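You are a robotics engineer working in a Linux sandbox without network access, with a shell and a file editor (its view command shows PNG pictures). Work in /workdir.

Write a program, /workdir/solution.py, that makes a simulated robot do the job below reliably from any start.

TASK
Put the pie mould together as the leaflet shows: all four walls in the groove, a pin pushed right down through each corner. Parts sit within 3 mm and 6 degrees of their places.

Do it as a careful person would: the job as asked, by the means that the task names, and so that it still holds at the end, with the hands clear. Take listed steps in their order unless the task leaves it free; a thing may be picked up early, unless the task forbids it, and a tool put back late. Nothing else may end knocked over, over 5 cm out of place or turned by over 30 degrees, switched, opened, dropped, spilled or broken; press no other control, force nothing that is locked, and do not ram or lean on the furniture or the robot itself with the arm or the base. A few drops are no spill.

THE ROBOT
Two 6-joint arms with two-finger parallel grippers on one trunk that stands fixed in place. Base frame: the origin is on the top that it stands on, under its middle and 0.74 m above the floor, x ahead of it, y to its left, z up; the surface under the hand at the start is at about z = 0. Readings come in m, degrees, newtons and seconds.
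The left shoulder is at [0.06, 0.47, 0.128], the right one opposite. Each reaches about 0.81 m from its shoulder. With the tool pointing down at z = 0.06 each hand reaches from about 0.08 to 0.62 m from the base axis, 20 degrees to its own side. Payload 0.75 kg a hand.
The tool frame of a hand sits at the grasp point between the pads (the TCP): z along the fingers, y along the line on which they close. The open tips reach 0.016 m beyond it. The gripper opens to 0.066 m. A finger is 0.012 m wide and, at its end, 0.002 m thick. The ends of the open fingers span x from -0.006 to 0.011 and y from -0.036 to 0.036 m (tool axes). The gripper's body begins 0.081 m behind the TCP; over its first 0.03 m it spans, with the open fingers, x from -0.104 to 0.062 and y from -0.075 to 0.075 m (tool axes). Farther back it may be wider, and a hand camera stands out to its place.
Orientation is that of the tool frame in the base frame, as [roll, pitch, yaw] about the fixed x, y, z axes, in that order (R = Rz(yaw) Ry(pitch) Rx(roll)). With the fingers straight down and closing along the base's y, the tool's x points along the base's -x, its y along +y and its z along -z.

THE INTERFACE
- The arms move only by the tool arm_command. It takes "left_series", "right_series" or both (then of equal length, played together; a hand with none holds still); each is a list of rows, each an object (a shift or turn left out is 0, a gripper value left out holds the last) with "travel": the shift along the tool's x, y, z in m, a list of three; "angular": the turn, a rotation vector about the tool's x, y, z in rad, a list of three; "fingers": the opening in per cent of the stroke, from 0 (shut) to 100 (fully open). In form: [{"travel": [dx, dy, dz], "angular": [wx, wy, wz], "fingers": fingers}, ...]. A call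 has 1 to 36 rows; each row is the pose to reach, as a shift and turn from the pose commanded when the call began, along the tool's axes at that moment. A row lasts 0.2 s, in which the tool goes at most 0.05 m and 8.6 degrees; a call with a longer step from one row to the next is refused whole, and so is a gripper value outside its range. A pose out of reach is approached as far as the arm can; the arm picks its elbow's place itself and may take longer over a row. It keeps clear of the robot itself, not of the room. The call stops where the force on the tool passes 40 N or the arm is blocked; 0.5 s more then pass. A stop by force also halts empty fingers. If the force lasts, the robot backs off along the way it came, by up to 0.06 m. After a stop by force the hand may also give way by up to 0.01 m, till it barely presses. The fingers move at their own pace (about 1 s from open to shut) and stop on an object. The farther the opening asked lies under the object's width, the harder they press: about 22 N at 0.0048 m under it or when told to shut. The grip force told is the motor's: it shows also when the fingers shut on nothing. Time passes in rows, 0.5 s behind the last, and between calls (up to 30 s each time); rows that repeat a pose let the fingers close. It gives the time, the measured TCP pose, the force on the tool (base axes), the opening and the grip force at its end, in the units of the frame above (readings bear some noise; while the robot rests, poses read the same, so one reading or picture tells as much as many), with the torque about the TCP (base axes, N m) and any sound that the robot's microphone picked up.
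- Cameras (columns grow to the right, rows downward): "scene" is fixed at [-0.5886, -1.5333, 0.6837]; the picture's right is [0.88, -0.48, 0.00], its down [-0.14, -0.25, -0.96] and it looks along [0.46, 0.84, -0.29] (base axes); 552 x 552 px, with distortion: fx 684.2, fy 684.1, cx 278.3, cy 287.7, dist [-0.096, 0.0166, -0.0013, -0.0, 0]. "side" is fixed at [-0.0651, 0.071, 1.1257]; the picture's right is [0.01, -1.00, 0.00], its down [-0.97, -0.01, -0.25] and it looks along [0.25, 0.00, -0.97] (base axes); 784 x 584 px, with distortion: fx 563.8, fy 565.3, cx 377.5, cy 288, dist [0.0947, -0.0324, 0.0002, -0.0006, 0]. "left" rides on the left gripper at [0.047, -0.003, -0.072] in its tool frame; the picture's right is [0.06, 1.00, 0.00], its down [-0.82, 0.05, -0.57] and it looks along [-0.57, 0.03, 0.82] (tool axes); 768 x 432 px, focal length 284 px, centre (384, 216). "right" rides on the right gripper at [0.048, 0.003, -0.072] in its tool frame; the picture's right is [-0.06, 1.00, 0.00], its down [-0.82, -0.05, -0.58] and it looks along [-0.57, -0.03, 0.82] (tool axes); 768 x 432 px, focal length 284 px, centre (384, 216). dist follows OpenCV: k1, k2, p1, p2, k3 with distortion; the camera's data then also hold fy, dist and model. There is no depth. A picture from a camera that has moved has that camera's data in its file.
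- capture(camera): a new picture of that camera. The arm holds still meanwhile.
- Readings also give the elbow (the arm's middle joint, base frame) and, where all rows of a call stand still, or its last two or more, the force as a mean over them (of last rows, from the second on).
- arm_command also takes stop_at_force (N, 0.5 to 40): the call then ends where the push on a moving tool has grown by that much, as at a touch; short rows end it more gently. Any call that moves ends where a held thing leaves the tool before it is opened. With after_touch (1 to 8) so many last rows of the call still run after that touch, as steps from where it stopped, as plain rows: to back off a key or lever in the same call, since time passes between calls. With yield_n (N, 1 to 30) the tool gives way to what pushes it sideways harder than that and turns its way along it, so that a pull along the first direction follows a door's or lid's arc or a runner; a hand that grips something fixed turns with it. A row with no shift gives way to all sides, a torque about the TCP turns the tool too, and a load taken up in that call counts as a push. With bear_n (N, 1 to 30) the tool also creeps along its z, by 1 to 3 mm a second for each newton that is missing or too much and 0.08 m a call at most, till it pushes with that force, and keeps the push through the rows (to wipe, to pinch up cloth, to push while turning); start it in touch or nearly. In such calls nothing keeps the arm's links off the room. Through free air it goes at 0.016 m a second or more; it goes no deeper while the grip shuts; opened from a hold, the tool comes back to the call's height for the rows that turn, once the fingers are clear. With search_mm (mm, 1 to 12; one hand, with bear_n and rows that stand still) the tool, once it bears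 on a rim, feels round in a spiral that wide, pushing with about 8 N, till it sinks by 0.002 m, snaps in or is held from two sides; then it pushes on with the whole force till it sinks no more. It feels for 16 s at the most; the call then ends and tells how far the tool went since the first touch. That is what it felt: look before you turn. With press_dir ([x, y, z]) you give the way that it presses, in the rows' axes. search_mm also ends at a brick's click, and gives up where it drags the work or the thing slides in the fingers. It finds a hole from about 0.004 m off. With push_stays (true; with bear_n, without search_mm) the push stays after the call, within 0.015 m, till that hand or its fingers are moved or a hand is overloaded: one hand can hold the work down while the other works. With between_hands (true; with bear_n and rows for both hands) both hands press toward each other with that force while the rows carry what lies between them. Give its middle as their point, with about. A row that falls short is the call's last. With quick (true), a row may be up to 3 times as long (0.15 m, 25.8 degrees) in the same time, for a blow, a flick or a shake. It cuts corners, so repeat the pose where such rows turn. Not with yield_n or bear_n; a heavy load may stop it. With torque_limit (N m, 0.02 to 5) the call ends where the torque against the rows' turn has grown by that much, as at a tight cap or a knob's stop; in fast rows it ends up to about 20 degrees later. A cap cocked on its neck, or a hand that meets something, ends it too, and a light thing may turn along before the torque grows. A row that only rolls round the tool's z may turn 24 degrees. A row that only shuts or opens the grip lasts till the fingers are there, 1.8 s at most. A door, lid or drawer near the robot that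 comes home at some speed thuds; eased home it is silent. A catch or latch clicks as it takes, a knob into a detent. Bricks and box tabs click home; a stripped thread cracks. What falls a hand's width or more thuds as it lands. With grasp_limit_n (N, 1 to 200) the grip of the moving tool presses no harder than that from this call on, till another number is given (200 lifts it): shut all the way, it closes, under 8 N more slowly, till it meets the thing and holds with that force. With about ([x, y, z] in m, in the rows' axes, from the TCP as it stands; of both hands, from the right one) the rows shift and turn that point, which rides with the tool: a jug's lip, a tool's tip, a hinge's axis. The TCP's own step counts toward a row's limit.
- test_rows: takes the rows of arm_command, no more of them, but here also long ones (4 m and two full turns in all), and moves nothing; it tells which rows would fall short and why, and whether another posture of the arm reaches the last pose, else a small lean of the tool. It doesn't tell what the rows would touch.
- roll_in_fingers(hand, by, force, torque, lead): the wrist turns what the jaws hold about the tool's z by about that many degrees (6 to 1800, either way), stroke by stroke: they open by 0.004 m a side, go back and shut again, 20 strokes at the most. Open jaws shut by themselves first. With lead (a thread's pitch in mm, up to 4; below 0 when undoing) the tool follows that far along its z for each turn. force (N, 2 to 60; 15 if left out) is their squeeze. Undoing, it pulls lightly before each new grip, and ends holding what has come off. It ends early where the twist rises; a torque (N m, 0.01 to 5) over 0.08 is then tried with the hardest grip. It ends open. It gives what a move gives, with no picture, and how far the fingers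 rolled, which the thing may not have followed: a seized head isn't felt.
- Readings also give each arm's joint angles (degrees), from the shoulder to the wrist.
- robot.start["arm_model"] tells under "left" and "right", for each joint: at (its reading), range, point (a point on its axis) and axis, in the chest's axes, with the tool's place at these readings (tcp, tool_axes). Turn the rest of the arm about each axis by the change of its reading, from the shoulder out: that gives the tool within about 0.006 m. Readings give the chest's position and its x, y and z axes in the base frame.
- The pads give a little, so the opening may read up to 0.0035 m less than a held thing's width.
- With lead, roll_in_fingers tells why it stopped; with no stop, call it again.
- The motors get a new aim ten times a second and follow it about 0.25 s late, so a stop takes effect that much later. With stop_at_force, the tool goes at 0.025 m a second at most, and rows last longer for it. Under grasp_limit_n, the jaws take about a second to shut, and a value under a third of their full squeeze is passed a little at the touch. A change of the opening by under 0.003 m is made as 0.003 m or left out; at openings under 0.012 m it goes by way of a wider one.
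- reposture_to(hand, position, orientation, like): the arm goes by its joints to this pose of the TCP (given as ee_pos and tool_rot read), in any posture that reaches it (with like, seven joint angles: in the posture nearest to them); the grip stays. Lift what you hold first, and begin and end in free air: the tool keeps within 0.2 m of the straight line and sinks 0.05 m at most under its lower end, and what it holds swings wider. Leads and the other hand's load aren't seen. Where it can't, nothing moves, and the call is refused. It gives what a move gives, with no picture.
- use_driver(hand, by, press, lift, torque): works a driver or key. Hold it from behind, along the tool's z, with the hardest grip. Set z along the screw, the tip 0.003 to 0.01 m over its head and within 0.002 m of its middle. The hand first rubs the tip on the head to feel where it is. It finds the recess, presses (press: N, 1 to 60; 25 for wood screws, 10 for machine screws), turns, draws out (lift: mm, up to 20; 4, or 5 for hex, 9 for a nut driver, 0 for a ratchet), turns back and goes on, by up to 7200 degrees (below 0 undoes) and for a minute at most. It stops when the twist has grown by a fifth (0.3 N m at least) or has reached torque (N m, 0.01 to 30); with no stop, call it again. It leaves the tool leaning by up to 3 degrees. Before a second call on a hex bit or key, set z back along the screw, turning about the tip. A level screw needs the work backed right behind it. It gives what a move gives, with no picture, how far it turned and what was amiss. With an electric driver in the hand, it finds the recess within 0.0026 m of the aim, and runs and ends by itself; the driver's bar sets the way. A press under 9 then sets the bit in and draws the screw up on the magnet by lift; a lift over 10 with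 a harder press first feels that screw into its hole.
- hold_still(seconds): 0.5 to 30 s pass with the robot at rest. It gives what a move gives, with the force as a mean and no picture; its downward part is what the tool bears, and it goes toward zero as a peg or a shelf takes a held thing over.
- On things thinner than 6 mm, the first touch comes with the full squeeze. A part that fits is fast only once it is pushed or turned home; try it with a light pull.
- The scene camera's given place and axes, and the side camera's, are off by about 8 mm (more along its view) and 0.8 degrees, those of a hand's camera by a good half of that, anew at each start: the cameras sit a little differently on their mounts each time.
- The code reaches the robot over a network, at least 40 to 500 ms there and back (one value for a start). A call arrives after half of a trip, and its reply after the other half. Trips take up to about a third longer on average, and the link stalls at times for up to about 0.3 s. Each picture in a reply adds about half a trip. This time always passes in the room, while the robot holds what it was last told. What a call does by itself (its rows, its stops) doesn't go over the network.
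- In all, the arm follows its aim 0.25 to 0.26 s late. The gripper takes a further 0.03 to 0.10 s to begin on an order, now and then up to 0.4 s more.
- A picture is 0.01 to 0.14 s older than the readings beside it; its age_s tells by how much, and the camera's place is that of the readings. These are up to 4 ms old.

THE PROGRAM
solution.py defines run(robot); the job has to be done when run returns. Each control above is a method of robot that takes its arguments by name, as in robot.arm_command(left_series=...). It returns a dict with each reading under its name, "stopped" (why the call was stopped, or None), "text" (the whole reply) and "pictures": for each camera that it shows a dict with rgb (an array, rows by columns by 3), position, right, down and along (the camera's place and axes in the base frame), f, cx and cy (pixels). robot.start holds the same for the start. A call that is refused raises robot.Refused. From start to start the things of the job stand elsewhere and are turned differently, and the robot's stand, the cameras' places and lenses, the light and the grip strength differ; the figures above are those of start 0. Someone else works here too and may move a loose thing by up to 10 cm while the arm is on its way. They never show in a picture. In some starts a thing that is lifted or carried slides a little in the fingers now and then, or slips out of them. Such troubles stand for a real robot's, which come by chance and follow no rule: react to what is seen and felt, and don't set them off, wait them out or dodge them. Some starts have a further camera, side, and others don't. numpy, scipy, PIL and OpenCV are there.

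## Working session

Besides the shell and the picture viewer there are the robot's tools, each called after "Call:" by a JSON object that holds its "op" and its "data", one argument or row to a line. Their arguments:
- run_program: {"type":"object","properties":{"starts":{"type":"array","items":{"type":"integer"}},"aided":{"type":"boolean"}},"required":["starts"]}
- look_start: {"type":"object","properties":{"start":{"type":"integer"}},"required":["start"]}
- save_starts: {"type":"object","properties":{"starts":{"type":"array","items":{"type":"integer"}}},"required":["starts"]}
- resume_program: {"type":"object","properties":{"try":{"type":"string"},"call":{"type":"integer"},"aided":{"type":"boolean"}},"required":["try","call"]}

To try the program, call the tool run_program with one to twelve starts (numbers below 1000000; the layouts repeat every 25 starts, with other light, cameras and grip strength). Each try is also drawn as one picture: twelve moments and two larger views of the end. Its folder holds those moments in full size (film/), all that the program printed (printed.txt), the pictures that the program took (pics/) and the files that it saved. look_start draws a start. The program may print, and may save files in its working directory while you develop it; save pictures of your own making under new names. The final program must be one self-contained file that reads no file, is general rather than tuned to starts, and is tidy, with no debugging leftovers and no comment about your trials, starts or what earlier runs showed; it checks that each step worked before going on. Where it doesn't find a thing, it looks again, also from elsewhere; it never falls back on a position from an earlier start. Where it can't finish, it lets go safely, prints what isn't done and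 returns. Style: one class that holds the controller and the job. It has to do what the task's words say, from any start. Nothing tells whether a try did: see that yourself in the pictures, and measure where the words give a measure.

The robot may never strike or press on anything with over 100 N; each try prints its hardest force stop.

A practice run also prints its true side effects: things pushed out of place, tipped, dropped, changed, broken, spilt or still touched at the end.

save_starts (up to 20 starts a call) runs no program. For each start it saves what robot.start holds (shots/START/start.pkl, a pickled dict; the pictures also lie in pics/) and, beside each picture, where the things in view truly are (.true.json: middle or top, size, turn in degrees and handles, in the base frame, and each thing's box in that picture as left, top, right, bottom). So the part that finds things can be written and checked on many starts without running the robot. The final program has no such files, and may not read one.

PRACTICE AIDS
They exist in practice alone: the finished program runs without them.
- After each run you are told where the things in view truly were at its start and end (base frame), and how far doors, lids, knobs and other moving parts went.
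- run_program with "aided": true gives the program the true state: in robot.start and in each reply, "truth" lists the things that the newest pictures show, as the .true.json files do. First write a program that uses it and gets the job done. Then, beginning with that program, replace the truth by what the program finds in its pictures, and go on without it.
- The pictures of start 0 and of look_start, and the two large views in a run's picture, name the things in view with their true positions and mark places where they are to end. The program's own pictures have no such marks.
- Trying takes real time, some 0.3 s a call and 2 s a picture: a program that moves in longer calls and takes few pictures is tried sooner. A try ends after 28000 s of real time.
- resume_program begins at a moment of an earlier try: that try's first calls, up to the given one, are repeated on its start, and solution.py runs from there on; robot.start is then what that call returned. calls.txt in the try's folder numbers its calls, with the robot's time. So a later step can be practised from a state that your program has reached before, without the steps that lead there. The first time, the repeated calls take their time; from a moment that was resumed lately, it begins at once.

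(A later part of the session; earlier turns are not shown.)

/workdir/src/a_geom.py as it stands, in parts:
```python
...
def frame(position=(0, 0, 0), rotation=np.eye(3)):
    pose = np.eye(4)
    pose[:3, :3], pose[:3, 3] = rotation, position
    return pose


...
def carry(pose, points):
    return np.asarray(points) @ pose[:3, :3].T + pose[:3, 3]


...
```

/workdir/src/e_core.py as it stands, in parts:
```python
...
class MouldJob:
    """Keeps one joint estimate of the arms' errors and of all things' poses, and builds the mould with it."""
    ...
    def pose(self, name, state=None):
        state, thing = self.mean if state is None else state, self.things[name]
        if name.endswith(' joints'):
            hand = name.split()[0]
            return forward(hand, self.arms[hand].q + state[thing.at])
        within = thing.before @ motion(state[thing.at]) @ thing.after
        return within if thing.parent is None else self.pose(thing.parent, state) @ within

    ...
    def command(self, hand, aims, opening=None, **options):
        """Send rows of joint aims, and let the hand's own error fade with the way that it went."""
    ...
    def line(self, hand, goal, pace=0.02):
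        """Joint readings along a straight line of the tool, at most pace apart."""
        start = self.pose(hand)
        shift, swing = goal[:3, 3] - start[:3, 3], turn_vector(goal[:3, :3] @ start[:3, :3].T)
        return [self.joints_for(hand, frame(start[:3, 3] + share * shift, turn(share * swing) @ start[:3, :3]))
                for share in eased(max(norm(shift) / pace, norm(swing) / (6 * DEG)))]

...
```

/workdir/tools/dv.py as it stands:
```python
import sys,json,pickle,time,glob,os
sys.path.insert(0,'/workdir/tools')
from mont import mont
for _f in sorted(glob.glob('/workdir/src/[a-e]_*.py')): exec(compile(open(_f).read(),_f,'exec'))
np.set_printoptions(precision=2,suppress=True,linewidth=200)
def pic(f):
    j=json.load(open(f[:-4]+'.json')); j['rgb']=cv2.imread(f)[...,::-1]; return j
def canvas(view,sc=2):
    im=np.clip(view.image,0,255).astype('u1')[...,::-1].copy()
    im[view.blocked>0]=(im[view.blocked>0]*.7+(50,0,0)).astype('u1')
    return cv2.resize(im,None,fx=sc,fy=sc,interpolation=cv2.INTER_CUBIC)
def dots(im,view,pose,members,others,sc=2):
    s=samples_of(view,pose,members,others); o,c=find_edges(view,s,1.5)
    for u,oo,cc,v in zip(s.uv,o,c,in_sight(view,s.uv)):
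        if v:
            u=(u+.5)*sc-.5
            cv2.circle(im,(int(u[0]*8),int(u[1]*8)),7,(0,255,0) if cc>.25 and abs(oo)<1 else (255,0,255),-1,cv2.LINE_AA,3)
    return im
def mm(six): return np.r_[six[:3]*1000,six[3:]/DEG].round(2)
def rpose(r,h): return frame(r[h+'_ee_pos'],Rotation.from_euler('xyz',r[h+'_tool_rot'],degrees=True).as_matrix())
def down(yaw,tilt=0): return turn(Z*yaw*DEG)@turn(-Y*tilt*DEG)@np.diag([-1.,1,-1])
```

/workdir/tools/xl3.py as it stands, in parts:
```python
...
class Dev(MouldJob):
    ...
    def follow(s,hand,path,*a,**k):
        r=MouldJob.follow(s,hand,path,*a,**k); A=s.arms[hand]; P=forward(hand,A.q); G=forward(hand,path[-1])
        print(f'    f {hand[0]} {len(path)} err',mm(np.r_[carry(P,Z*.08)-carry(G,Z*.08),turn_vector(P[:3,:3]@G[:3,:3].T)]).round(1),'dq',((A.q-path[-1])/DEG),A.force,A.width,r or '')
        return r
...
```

```bash
cd /workdir/runs/010_start0; sed 's/ sd \[.*//; s/dq \[[^]]*\]//' printed.txt | cut -c1-150 | grep -v ' r base m'| tail -n +20| head -130
```

```text
    f r 8 err [-1.  -0.1 -4.3 -0.4  0.1  0.7]  [-1.3 -2.2 -1.9] 0.0022 
    f r 3 err [ 0.3  0.1 -0.  -0.  -0.1 -0.5]  [ 0.   0.9 -1.4] 0.0022 
    f r 17 err [-1.  -1.1 -2.2 -0.4  0.2  0.2]  [-0.8 -2.9 -1.3] 0.0022 
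    f r 5 err [ 1.1  0.4  0.9  0.1 -0.1  0.1]  [-0.4  0.1  1.2] 0.0022 
  o6 r short 1 m 0.41 n 61 |x| 0.4 d [ 0.04  0.05 -0.01  0.06 -0.06 -0.  ]
REL [-1.55  2.25 37.63 -0.1  -0.97 -0.01]
    f r 3 err [ 3.  -1.   0.8 -0.2 -0.4 -0.4]  [0.1 0.5 0.7] 0.0022 
    f r 3 err [ 0.  -0.8 -0.8  0.   0.1  0.2]  [0.  1.3 0.9] 0.0022 
    f r 6 err [ 0.4  0.3  0.9  0.2 -0.  -0.1]  [-0.5  0.6  0.8] 0.0022 
  o7 r short 1 m 0.40 n 61 |x| 0.3 d [ 0.    0.01 -0.02  0.03 -0.01  0.01]
REL [ 0.73  0.53 15.76  0.16  0.1  -0.1 ]
    f r 3 err [ 0.5 -0.  -0.6 -0.  -0.2 -0.1]  [ 0.7 -0.3 -0.2] 0.0022 
    f r 3 err [-2.2 -2.4 -2.9 -0.8  0.4  0.2]  [-0.8 -0.2  0. ] 0.0022 
    f r 3 err [-0.8 -1.8  0.1 -0.3  0.1 -0. ]  [-0.3 -0.9 -0.4] 0.0022 
    f r 3 err [ 0.6 -0.7 -0.2 -0.2 -0.2  0. ]  [ 0.  -1.8 -1.2] 0.0022 
   trim False [ 0.62 -0.6  -2.89 -0.33  0.03  0.05]
    f r 7 err [-0.6  5.8  8.7  1.2 -0.3  0.2]  [-2.4 -1.4 14.3] 0.0023 
  o8 r short 1 m 0.37 n 64 |x| 1.5 d [ 0.33 -0.59 -0.13  0.09 -0.14  0.22]
REL [-0.19  5.77  7.85  0.88  0.41  0.46]
  o9 r short 1 m 0.30 n 76 |x| 2.1 d [ 0.18  0.24 -1.02 -8.25  0.06  0.05]
REL [-0.19  5.77  7.85  0.88  0.41  0.46]
truth short mould wall [([0.155, -0.076, 0.044], 178.0, 6), ([0.313, -0.261, 0.052], -61.0, 0)]
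    f r 6 err [ 0.5 -1.9 -0.4 -0.4 -0.1 -0.3]  [ 0.7  0.9 -2. ] 0.0254 
  o10 r short 1 m 0.37 n 83 |x| 1.6 d [ 0.25  0.47 -0.31 -8.65  0.28 -0.13]
REL [-0.44  5.32  7.58  9.51  0.18  0.3 ]
truth short mould wall [([0.155, -0.076, 0.044], 178.0, 6), ([0.313, -0.261, 0.052], -61.0, 0)]
    f r 4 err [-0.5 -1.2  0.6 -0.3  0.  -0. ]  [0.3 0.8 1. ] 0.0254 
    f r 3 err [ 0.5  0.2 -0.5  0.1 -0.1  0.1]  [0.8 0.7 1.2] 0.0254 
   trim True [ 0.35  0.15  0.28  0.   -0.12  0.07]
    f r 7 err [-1.3  1.  -0.4  0.2  0.   0.2]  [ 0.7 -0.2 -2.3] 0.0022 
  o11 r short 1 m 0.45 n 59 |x| 1.0 d [-0.73  0.99 -0.19  0.85  0.29  0.39]
REL [-1.79  1.83 39.49  0.76 -0.15  0.59]
    f r 3 err [-0.8  0.2 -1.  -0.1  0.1  0.4]  [0.  0.2 0.5] 0.0022 
    f r 3 err [ 1.8 -0.6 -1.5 -0.  -0.2 -0.2]  [ 0.2  2.3 -1.5] 0.0022 
    f r 3 err [ 0.6 -0.1 -1.   0.1 -0.  -0.2]  [-0.3  0.6 -2.6] 0.0022 
    f r 5 err [-0.9 -0.2  1.   0.2 -0.1  0.2]  [-0.6  0.2  0.8] 0.0022 
  o12 r short 1 m 0.43 n 59 |x| 0.2 d [ 0.01 -0.01 -0.02 -0.01 -0.    0.03]
REL [-0.11 -0.28 15.96  0.25  0.09  0.15]
   trim True [-0.11 -0.28  0.96  0.26  0.09  0.15]
    f r 7 err [-0.1  0.7  0.3  0.  -0.   0.4]  [1.  1.  0.5] 0.0022 
  o13 r short 1 m 0.44 n 57 |x| 0.2 d [-0.03 -0.03 -0.03 -0.02  0.02  0.07]
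REL [-0.04  0.4   1.39  0.25  0.21  0.53]
  o14 r short 1 m 0.57 n 80 |x| 1.6 d [-0.27 -0.4  -0.71  5.44 -0.31 -0.4 ]
REL [-0.31  0.01  0.76  5.67 -0.02  0.12]
truth short mould wall [([0.154, -0.076, 0.044], 178.0, 6), ([0.313, -0.261, 0.052], -61.0, 0)]
    f r 7 err [ 0.1  1.   1.7  0.4 -0.1 -0.3]  [ 0.1 -0.1 -1.3] 0.025 
  o15 r short 1 m 0.66 n 81 |x| 0.3 d [ 0.13 -0.03 -0.3   0.21 -0.05 -0.02]
REL [-0.17  0.    0.38  5.84 -0.34  0.09]
truth short mould wall [([0.154, -0.076, 0.044], 178.0, 6), ([0.313, -0.261, 0.052], -61.0, 0)]
    f r 5 err [ 0.6  0.   0.  -0.2  0.1 -0.1]  [-0.9  0.7  0.6] 0.025 
    f r 3 err [ 0.9 -0.7 -1.4 -0.  -0.2 -0.2]  [0.1 0.8 1.3] 0.025 
    f r 3 err [ 0.5  0.5 -0.4  0.2 -0.1  0.2]  [ 0.2 -0.4  0.5] 0.025 
    f r 3 err [-1.2  0.5 -0.1  0.1  0.2  0.1]  [ 0.3 -0.4 -0.6] 0.025 
    f r 3 err [-1.2 -0.2 -0.2 -0.1  0.4  0.1]  [-0.5 -0.5 -0.9] 0.025 
   trim True [-0.77 -0.18 -2.04 -0.11  0.67  0.08]
    f r 7 err [ 1.  -2.4 -2.5 -0.4 -0.1 -0.5]  [ 0.4 -0.4 -1.9] 0.0022 
  o16 r short 1 m 0.48 n 59 |x| 1.4 d [-0.76  0.79  1.99  0.7  -0.36  0.34]
REL [-0.18 -0.73 37.15  0.27 -0.45 -0.02]
    f r 3 err [-0.6 -1.6  0.2 -0.1  0.2  0.1]  [-0.5  0.5  1.2] 0.0022 
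    f r 3 err [ 0.9 -0.3 -0.5 -0.  -0.1 -0.3]  [-0.6 -2.4 -0.1] 0.0022 
    f r 6 err [ 0.9 -0.2 -0.3 -0.1 -0.1 -0.2]  [ 0.9  0.5 -0.1] 0.0022 
  o17 r short 1 m 0.45 n 61 |x| 0.2 d [ 0.03  0.05  0.    0.02 -0.03  0.02]
REL [ 1.89 -0.35 14.61 -0.   -0.16 -0.23]
    f r 3 err [ 0.2 -1.  -0.9 -0.1 -0.1  0.3]  [ 0.5 -0.2  0.4] 0.0022 
    f r 3 err [-0.4  0.9 -1.4  0.1  0.2  0.1]  [0.2 0.7 0.5] 0.0022 
    f r 3 err [-0.5  0.6 -0.2  0.1  0.1  0.1]  [ 0.5 -0.3 -0.3] 0.0022 
    f r 3 err [ 1.4 -1.  -0.3 -0.2 -0.4 -0.4]  [-0.5 -0.9  0.2] 0.0022 
   trim False [ 1.37 -0.86 -3.07 -0.08 -0.12 -0.4 ]
    f r 8 err [-1.2  1.   3.7  0.4 -0.1  0.1]  [-0.6 -0.3  8.8] 0.0022 
  o18 r short 1 m 0.43 n 61 |x| 0.4 d [ 0.09 -0.18 -0.   -0.16 -0.09  0.14]
REL [ 0.67  0.26 -0.27  0.2  -0.05  0.03]
  o19 r short 1 m 0.44 n 83 |x| 0.4 d [ 0.   -0.24  0.67  0.28  0.09 -0.02]
REL [0.68 0.02 0.35 0.49 0.01 0.01]
truth short mould wall [([0.155, -0.074, 0.044], 177.0, 0), ([0.313, -0.261, 0.052], -61.0, 0)]
    f r 7 err [ 0.6 -0.9 -0.8  0.  -0.2 -0.2]  [ 0.5  0.2 -0.8] 0.025 
  o20 r short 1 m 0.49 n 85 |x| 0.6 d [ 0.18 -0.42 -0.06 -0.41 -0.13 -0.37]
REL [ 0.87 -0.4   0.2   0.04 -0.37 -0.37]
truth short mould wall [([0.155, -0.074, 0.044], 177.0, 0), ([0.313, -0.261, 0.052], -61.0, 0)]
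    f r 4 err [-0.4  0.   0.5 -0.   0.1 -0.2]  [0.2 0.6 1.1] 0.025 
   trim True [-0.22 -0.04  0.53 -0.01  0.22 -0.17]
    f r 7 err [ 0.1 -0.3 -1.  -0.2 -0.1  0.2]  [ 0.2 -0.6 -2.2] 0.0022 
  o21 r short 1 m 0.41 n 61 |x| 0.8 d [ 0.42  0.77  0.18  0.67 -0.3   0.34]
REL [-0.82  0.32 39.03  0.4  -0.44  0.4 ]
    f r 3 err [-0.3 -0.  -0.6 -0.1 -0.1  0.5]  [0.  0.3 0.3] 0.0022 
    f r 6 err [-0.6  0.8  1.1 -0.1  0.1  0.5]  [0.5 0.  0.5] 0.0022 
  o22 r short 1 m 0.43 n 61 |x| 0.1 d [ 0.03  0.01 -0.01 -0.   -0.02  0.  ]
REL [ 0.53  0.35 15.81 -0.13  0.15  0.4 ]
    f r 3 err [ 0.7 -0.7 -1.  -0.1 -0.1 -0.2]  [0.1 0.4 0.3] 0.0022 
    f r 3 err [-0.   0.2 -1.1  0.   0.  -0.3]  [ 0.5  1.2 -0.3] 0.0022 
   trim True [-0.1   0.13 -1.32 -0.07  0.36 -0.28]
    f r 6 err [ 0.3 -0.5 -0.3  0.1 -0.1  0.1]  [-0.7  1.2  1. ] 0.0022 
  o23 r short 1 m 0.45 n 60 |x| 0.4 d [ 0.07  0.28 -0.02  0.24 -0.05  0.02]
REL [ 0.34  0.07  2.78  0.41  0.37 -0.23]
  o24 r short 1 m 0.48 n 88 |x| 1.3 d [-0.49 -0.35 -2.19 -0.26 -0.5  -0.17]
REL [-0.19 -0.24  0.75  0.11 -0.02 -0.4 ]
truth short mould wall [([0.154, -0.074, 0.044], 177.0, 0), ([0.313, -0.261, 0.052], -61.0, 0)]
    f r 7 err [-0.3  1.3 -0.3  0.3  0.2 -0.1]  [ 0.3  0.  -1.8] 0.025 
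  o25 r short 1 m 0.54 n 88 |x| 0.3 d [ 0.16 -0.01 -0.26 -0.   -0.03 -0.  ]
REL [-0.03 -0.25  0.44  0.08 -0.28 -0.41]
truth short mould wall [([0.154, -0.074, 0.044], 177.0, 0), ([0.313, -0.261, 0.052], -61.0, 0)]
```

```bash
cd /workdir; grep -n -A14 'REL \[-1.55' runs/010_start0/printed.txt | grep -v ' m 0' | cut -c1-140; cp solution.py tools/exp2.py; cat > solution.py <<'E'
import sys; sys.path.insert(0,'/workdir/tools')
from xl3 import *
def run(robot):
    s=MouldJob(robot); h='right'; A=s.arms[h]
    s.follow(h,s.line(h,frame((.25,-.3,.22),down(60)),.03))
    s.follow(h,s.line(h,frame((.16,-.05,.13),down(90)),.03))
    s.follow(h,s.line(h,frame((.16,-.05,.10),down(90)),.004))
    q0=A.q.copy(); a0=A.aim.copy(); p0=s.pose(h)
    def step(d,n=3):
        old=A.aim.copy(); s.command(h,[old+np.array(d)*DEG*(k+1)/n for k in range(n)])
        print('aim',(A.aim-a0)/DEG,'q',(A.q-q0)/DEG,'tip',(carry(s.pose(h),Z*.08)-carry(p0,Z*.08))*1000)
    for i in range(4): step([0]*6)
    for j in (4,3):
        for sg in (1,-1):
            for i in range(7): step(np.eye(6)[j]*.1*sg)
    for j in (1,2):
        for sg in (1,-1):
            for i in range(8): step(np.eye(6)[j]*.25*sg)
E
```

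```text
26:REL [-1.55  2.25 37.63 -0.1  -0.97 -0.01]
27-    f r 3 err [ 3.  -1.   0.8 -0.2 -0.4 -0.4] dq [-0.13 -0.05 -0.12 -0.48  0.22  0.44] [0.1 0.5 0.7] 0.0022 
28-    f r 3 err [ 0.  -0.8 -0.8  0.   0.1  0.2] dq [-0.11 -0.07  0.27  0.12 -0.18 -0.34] [0.  1.3 0.9] 0.0022 
29-    f r 6 err [ 0.4  0.3  0.9  0.2 -0.  -0.1] dq [-0.06 -0.2   0.11  0.02 -0.16  0.01] [-0.5  0.6  0.8] 0.0022 
32-REL [ 0.73  0.53 15.76  0.16  0.1  -0.1 ]
33-    f r 3 err [ 0.5 -0.  -0.6 -0.  -0.2 -0.1] dq [ 0.04  0.02  0.1  -0.15 -0.16  0.18] [ 0.7 -0.3 -0.2] 0.0022 
34-    f r 3 err [-2.2 -2.4 -2.9 -0.8  0.4  0.2] dq [ 0.05  0.44 -0.03  0.23  0.48 -0.16] [-0.8 -0.2  0. ] 0.0022 
35-    f r 3 err [-0.8 -1.8  0.1 -0.3  0.1 -0. ] dq [ 0.   -0.06  0.07  0.05  0.33  0.05] [-0.3 -0.9 -0.4] 0.0022 
36-    f r 3 err [ 0.6 -0.7 -0.2 -0.2 -0.2  0. ] dq [ 0.02  0.05 -0.05 -0.21  0.14  0.05] [ 0.  -1.8 -1.2] 0.0022 
37-   trim False [ 0.62 -0.6  -2.89 -0.33  0.03  0.05]
38-    f r 7 err [-0.6  5.8  8.7  1.2 -0.3  0.2] dq [ 0.29 -0.71 -0.75  0.01  0.21  0.13] [-2.4 -1.4 14.3] 0.0023 
```

Call:
{"op": "run_program", "data": {
  "starts": [0],
  "aided": true
}}

```text
start 0: the program ran to its end; ended at 84 s after 67 calls; force stops 0; side effects: none; picture: runs/011_start0/film.png
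truly, at the start (base frame, m): mould base middle [0.159, 0.019, 0.007], turned 88.0 degrees; short mould wall middle [0.26, -0.29, 0.052], turned -61.0 degrees; long mould wall middle [0.132, 0.275, 0.052], turned -81.0 degrees; short mould wall middle [0.312, -0.261, 0.052], turned -61.0 degrees; long mould wall middle [0.191, 0.285, 0.052], turned -81.0 degrees; corner pin middle [0.042, -0.1, 0.058], turned -95.0 degrees; corner pin middle [0.035, -0.145, 0.058], turned -95.0 degrees; corner pin middle [0.031, -0.19, 0.058], turned -95.0 degrees; corner pin middle [0.027, -0.237, 0.058], turned -95.0 degrees; narrow rack middle [0.286, -0.276, 0.015], turned -61.0 degrees; wide rack middle [0.161, 0.28, 0.015], turned -81.0 degrees; leaflet middle [0.491, -0.119, 0.133], turned -94.0 degrees
truly, at the end (base frame, m): mould base middle [0.159, 0.019, 0.007], turned 88.0 degrees; short mould wall middle [0.26, -0.29, 0.052], turned -61.0 degrees; long mould wall middle [0.132, 0.275, 0.052], turned -81.0 degrees; short mould wall middle [0.312, -0.261, 0.052], turned -61.0 degrees; long mould wall middle [0.191, 0.285, 0.052], turned -81.0 degrees; corner pin middle [0.042, -0.1, 0.058], turned -95.0 degrees; corner pin middle [0.035, -0.145, 0.058], turned -95.0 degrees; corner pin middle [0.031, -0.19, 0.058], turned -95.0 degrees; corner pin middle [0.027, -0.237, 0.058], turned -95.0 degrees; pin block middle [0.034, -0.169, 0.018], turned -95.0 degrees; narrow rack middle [0.286, -0.276, 0.015], turned -61.0 degrees; leaflet middle [0.491, -0.119, 0.133], turned -94.0 degrees; wide rack middle [0.161, 0.28, 0.015], turned -81.0 degrees
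0.2  -0.49  0.05] tip [ -3.44  -3.47 -16.06]
aim [0. 2. 0. 0. 0. 0.] q [ 0.21  1.87  0.5   0.23 -0.67  0.04] tip [ -3.44  -3.03 -16.56]
aim [0.   1.75 0.   0.   0.   0.  ] q [ 0.21  1.9   0.51  0.15 -0.42  0.07] tip [ -3.44  -4.45 -16.75]
aim [0.  1.5 0.  0.  0.  0. ] q [ 0.22  1.87  0.51  0.18 -0.08  0.07] tip [ -3.98  -5.97 -16.53]
aim [0.   1.25 0.   0.   0.   0.  ] q [ 0.19  1.86  0.51  0.23 -0.26  0.02] tip [ -3.78  -5.09 -16.44]
aim [0. 1. 0. 0. 0. 0.] q [ 0.18  1.82  0.55  0.23 -0.26  0.02] tip [ -3.78  -5.29 -16.34]
aim [0.   0.75 0.   0.   0.   0.  ] q [ 0.15  1.86  0.53  0.28 -0.49 -0.03] tip [ -3.48  -4.21 -16.65]
aim [0.  0.5 0.  0.  0.  0. ] q [ 0.18  1.8   0.53  0.23 -0.23  0.02] tip [ -3.78  -5.29 -16.14]
aim [0.   0.25 0.   0.   0.   0.  ] q [ 0.16  1.72  0.5   0.18 -0.32  0.01] tip [ -3.14  -4.51 -15.35]
aim [0. 0. 0. 0. 0. 0.] q [ 0.14  1.28  0.48  0.17 -0.28 -0.01] tip [ -2.8   -3.75 -11.97]
aim [0.   0.   0.25 0.   0.   0.  ] q [ 0.16  1.28  0.51  0.12 -0.53  0.02] tip [ -2.46  -2.77 -12.18]
aim [0.  0.  0.5 0.  0.  0. ] q [ 0.17  1.23  0.8   0.15 -0.46  0.03] tip [ -3.2   -4.89 -13.17]
aim [0.   0.   0.75 0.   0.   0.  ] q [ 0.15  1.24  0.77  0.22 -0.31 -0.01] tip [ -3.54  -5.33 -13.06]
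aim [0. 0. 1. 0. 0. 0.] q [ 0.17  1.15  1.36  0.26 -0.5  -0.  ] tip [ -4.48  -8.05 -15.25]
aim [0.   0.   1.25 0.   0.   0.  ] q [ 0.19  1.13  1.54  0.23 -0.56  0.02] tip [ -4.68  -8.89 -15.94]
aim [0.  0.  1.5 0.  0.  0. ] q [ 0.18  1.1   1.96  0.26 -0.64  0.01] tip [ -5.32 -11.21 -17.72]
aim [0.   0.   1.75 0.   0.   0.  ] q [ 0.21  1.07  2.13  0.24 -0.68  0.04] tip [ -5.62 -12.05 -18.32]
aim [0. 0. 2. 0. 0. 0.] q [ 0.25  1.03  2.38 -0.02 -0.75  0.07] tip [ -5.04 -13.53 -19.21]
aim [0.   0.   1.75 0.   0.   0.  ] q [ 0.22  0.99  2.43  0.01 -0.43  0.03] tip [ -5.38 -15.25 -18.98]
aim [0.  0.  1.5 0.  0.  0. ] q [ 0.23  1.02  2.23 -0.03 -0.08  0.16] tip [ -5.38 -15.72 -18.27]
aim [0.   0.   1.25 0.   0.   0.  ] q [ 0.21  1.03  2.21  0.21 -0.62  0.06] tip [ -5.72 -12.79 -18.31]
aim [0. 0. 1. 0. 0. 0.] q [ 0.19  1.02  2.13  0.21 -0.54  0.04] tip [ -5.52 -12.69 -17.91]
aim [0.   0.   0.75 0.   0.   0.  ] q [ 0.19  0.93  1.69  0.18 -0.32  0.04] tip [ -4.88 -10.67 -15.13]
aim [0.  0.  0.5 0.  0.  0. ] q [ 0.19  0.93  1.39  0.1  -0.55  0.07] tip [ -3.8   -7.67 -13.76]
aim [0.   0.   0.25 0.   0.   0.  ] q [ 0.21  0.98  0.91  0.1  -0.12  0.09] tip [ -3.7   -6.67 -11.76]
aim [0. 0. 0. 0. 0. 0.] q [ 0.17  0.97  0.74  0.09 -0.34  0.05] tip [ -2.86  -4.51 -10.87]
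```

```bash
cd /workdir/runs/011_start0; head -42 printed.txt
```

```text
aim [0. 0. 0. 0. 0. 0.] q [ 0.01  0.12  0.01 -0.02 -0.02  0.02] tip [-0.   -0.14 -0.9 ]
aim [0. 0. 0. 0. 0. 0.] q [ 0.03  0.17 -0.03 -0.05  0.06  0.05] tip [-0.1  -0.38 -1.1 ]
aim [0. 0. 0. 0. 0. 0.] q [ 0.04  0.16  0.02 -0.05  0.01  0.06] tip [-0.2  -0.48 -1.3 ]
aim [0. 0. 0. 0. 0. 0.] q [ 0.06  0.13  0.11 -0.05 -0.04  0.08] tip [-0.4  -0.68 -1.5 ]
aim [0.  0.  0.  0.  0.1 0. ] q [ 0.03  0.15  0.12  0.05 -0.05  0.01] tip [-0.64 -0.68 -1.7 ]
aim [0.  0.  0.  0.  0.2 0. ] q [ 0.08  0.19  0.12 -0.05 -0.11  0.09] tip [-0.5  -0.48 -2.  ]
aim [0.  0.  0.  0.  0.3 0. ] q [ 0.09  0.19  0.14 -0.05 -0.13  0.11] tip [-0.6  -0.48 -2.1 ]
aim [0.  0.  0.  0.  0.4 0. ] q [ 0.05  0.2   0.32  0.03 -0.21  0.04] tip [-0.84 -1.32 -3.1 ]
aim [0.  0.  0.  0.  0.5 0. ] q [ 0.06  0.21  0.3   0.03  0.21 -0.05] tip [-1.38 -3.18 -3.09]
aim [0.  0.  0.  0.  0.6 0. ] q [ 0.06  0.22  0.31  0.03  0.19 -0.05] tip [-1.38 -3.18 -3.19]
aim [0.  0.  0.  0.  0.7 0. ] q [ 0.08  0.28  0.24  0.01  0.3  -0.02] tip [-1.48 -3.32 -3.29]
aim [0.  0.  0.  0.  0.6 0. ] q [ 0.07  0.25  0.31  0.03  0.17 -0.03] tip [-1.48 -3.08 -3.39]
aim [0.  0.  0.  0.  0.5 0. ] q [ 0.1   0.31  0.24  0.01  0.28 -0.  ] tip [-1.58 -3.22 -3.49]
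aim [0.  0.  0.  0.  0.4 0. ] q [0.11 0.29 0.37 0.14 0.09 0.07] tip [-2.22 -2.98 -3.99]
aim [0.  0.  0.  0.  0.3 0. ] q [0.11 0.31 0.35 0.14 0.08 0.07] tip [-2.22 -2.88 -4.09]
aim [0.  0.  0.  0.  0.2 0. ] q [0.13 0.31 0.36 0.14 0.08 0.08] tip [-2.32 -2.88 -4.09]
aim [0.  0.  0.  0.  0.1 0. ] q [0.13 0.32 0.37 0.14 0.07 0.08] tip [-2.32 -2.88 -4.19]
aim [0. 0. 0. 0. 0. 0.] q [ 0.13  0.36  0.32  0.24 -0.32  0.06] tip [-2.32 -0.72 -4.3 ]
aim [0.  0.  0.  0.1 0.  0. ] q [ 0.12  0.32  0.4   0.26 -0.46  0.04] tip [-2.32 -0.48 -4.4 ]
aim [0.  0.  0.  0.2 0.  0. ] q [ 0.14  0.37  0.36  0.24 -0.37  0.07] tip [-2.42 -0.72 -4.6 ]
aim [0.  0.  0.  0.3 0.  0. ] q [ 0.14  0.36  0.4   0.24 -0.4   0.07] tip [-2.42 -0.82 -4.7 ]
aim [0.  0.  0.  0.4 0.  0. ] q [ 0.14  0.37  0.41  0.34 -0.39  0.03] tip [-2.86 -0.82 -4.8 ]
aim [0.  0.  0.  0.5 0.  0. ] q [ 0.13  0.35  0.44  0.34 -0.4   0.03] tip [-2.86 -0.92 -4.8 ]
aim [0.  0.  0.  0.6 0.  0. ] q [ 0.11  0.38  0.41  0.54 -0.36  0.04] tip [-3.64 -0.81 -4.89]
aim [0.  0.  0.  0.7 0.  0. ] q [ 0.14  0.44  0.36  0.54 -0.37  0.07] tip [-3.84 -0.51 -5.09]
aim [0.  0.  0.  0.6 0.  0. ] q [ 0.14  0.43  0.4   0.54 -0.4   0.07] tip [-3.84 -0.61 -5.19]
aim [0.  0.  0.  0.5 0.  0. ] q [ 0.15  0.43  0.42  0.54 -0.41 -0.02] tip [-3.94 -0.62 -5.29]
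aim [0.  0.  0.  0.4 0.  0. ] q [ 0.15  0.43  0.42  0.54 -0.41 -0.02] tip [-3.94 -0.62 -5.29]
aim [0.  0.  0.  0.3 0.  0. ] q [ 0.15  0.42  0.45  0.54 -0.44 -0.02] tip [-3.94 -0.72 -5.39]
aim [0.  0.  0.  0.2 0.  0. ] q [ 0.15  0.44  0.43  0.54 -0.43 -0.02] tip [-3.94 -0.62 -5.39]
aim [0.  0.  0.  0.1 0.  0. ] q [ 0.17  0.39  0.46  0.37 -0.15  0.05] tip [-3.6  -2.24 -5.19]
aim [0. 0. 0. 0. 0. 0.] q [ 0.15  0.39  0.46  0.39 -0.25  0.03] tip [-3.5  -1.8  -5.19]
aim [0.   0.25 0.   0.   0.   0.  ] q [ 0.17  0.38  0.5   0.31 -0.39  0.07] tip [-3.16 -1.36 -5.3 ]
aim [0.  0.5 0.  0.  0.  0. ] q [ 0.12  0.64  0.48  0.37 -0.42  0.01] tip [-3.1  -1.64 -7.19]
aim [0.   0.75 0.   0.   0.   0.  ] q [ 0.19  0.78  0.53  0.27 -0.63  0.11] tip [-3.06 -1.24 -8.49]
aim [0. 1. 0. 0. 0. 0.] q [ 0.18  1.18  0.48  0.27 -0.57  0.1 ] tip [ -3.2   -1.99 -11.28]
aim [0.   1.25 0.   0.   0.   0.  ] q [ 0.23  1.35  0.48  0.2  -0.46  0.07] tip [ -3.4   -2.91 -12.57]
aim [0.  1.5 0.  0.  0.  0. ] q [ 0.2   1.43  0.43  0.22 -0.57  0.03] tip [ -3.1   -2.17 -12.88]
aim [0.   1.75 0.   0.   0.   0.  ] q [ 0.21  1.85  0.43  0.2  -0.49  0.05] tip [ -3.44  -3.47 -16.06]
aim [0. 2. 0. 0. 0. 0.] q [ 0.21  1.87  0.5   0.23 -0.67  0.04] tip [ -3.44  -3.03 -16.56]
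aim [0.   1.75 0.   0.   0.   0.  ] q [ 0.21  1.9   0.51  0.15 -0.42  0.07] tip [ -3.44  -4.45 -16.75]
aim [0.  1.5 0.  0.  0.  0. ] q [ 0.22  1.87  0.51  0.18 -0.08  0.07] tip [ -3.98  -5.97 -16.53]
```

```bash
cd /workdir; ls -la src tools runs; wc -l src/*
```

```text
runs:
total 52
drwxr-xr-x 13 agent agent 4096 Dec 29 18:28 .
drwxr-xr-x  9 agent agent 4096 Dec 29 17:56 ..
drwxr-xr-x  3 agent agent 4096 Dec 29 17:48 003_start1
drwxr-xr-x  4 agent agent 4096 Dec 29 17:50 004_start0
drwxr-xr-x  4 agent agent 4096 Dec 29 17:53 005_start0
drwxr-xr-x  4 agent agent 4096 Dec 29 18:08 006_start0
drwxr-xr-x  4 agent agent 4096 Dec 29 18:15 007_start0
drwxr-xr-x  4 agent agent 4096 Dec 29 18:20 008_start0
drwxr-xr-x  4 agent agent 4096 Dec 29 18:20 008_start3
drwxr-xr-x  4 agent agent 4096 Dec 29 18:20 008_start6
drwxr-xr-x  4 agent agent 4096 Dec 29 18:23 009_start0
drwxr-xr-x  4 agent agent 4096 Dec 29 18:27 010_start0
drwxr-xr-x  4 agent agent 4096 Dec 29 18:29 011_start0

src:
total 48
drwxr-xr-x 2 agent agent  4096 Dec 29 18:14 .
drwxr-xr-x 9 agent agent  4096 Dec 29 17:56 ..
-rw-r--r-- 1 agent agent  1242 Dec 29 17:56 a_geom.py
-rw-r--r-- 1 agent agent  6914 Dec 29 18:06 b_shapes.py
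-rw-r--r-- 1 agent agent  9609 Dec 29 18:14 c_vision.py
-rw-r--r-- 1 agent agent  2067 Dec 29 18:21 d_arm.py
-rw-r--r-- 1 agent agent 10245 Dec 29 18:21 e_core.py

tools:
total 92
drwxr-xr-x 3 agent agent 4096 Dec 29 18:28 .
drwxr-xr-x 9 agent agent 4096 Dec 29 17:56 ..
drwxr-xr-x 2 agent agent 4096 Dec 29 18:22 __pycache__
-rw-r--r-- 1 agent agent  401 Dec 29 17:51 crop.py
-rw-r--r-- 1 agent agent 1181 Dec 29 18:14 dv.py
-rw-r--r-- 1 agent agent 2574 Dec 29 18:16 exp1.py
-rw-r--r-- 1 agent agent 2525 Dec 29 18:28 exp2.py
-rw-r--r-- 1 agent agent 1332 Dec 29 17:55 lay.py
-rw-r--r-- 1 agent agent 1352 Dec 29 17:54 m1.py
-rw-r--r-- 1 agent agent  607 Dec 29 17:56 m2.py
-rw-r--r-- 1 agent agent 2656 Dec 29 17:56 m3.py
-rw-r--r-- 1 agent agent 3781 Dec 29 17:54 meas.py
-rw-r--r-- 1 agent agent  760 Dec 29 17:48 mont.py
-rw-r--r-- 1 agent agent 1179 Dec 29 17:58 t1.py
-rw-r--r-- 1 agent agent 2686 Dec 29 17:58 t2.py
-rw-r--r-- 1 agent agent 2653 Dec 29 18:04 t3.py
-rw-r--r-- 1 agent agent  701 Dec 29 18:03 t4.py
-rw-r--r-- 1 agent agent  765 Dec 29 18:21 t5.py
-rw-r--r-- 1 agent agent  325 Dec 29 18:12 t6.py
-rw-r--r-- 1 agent agent  695 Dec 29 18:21 t7.py
-rw-r--r-- 1 agent agent 1404 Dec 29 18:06 xl2.py
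-rw-r--r-- 1 agent agent 2409 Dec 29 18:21 xl3.py
-rw-r--r-- 1 agent agent 2384 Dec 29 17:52 xlib.py
   57 src/a_geom.py
  131 src/b_shapes.py
  172 src/c_vision.py
   43 src/d_arm.py
  199 src/e_core.py
  602 total
```

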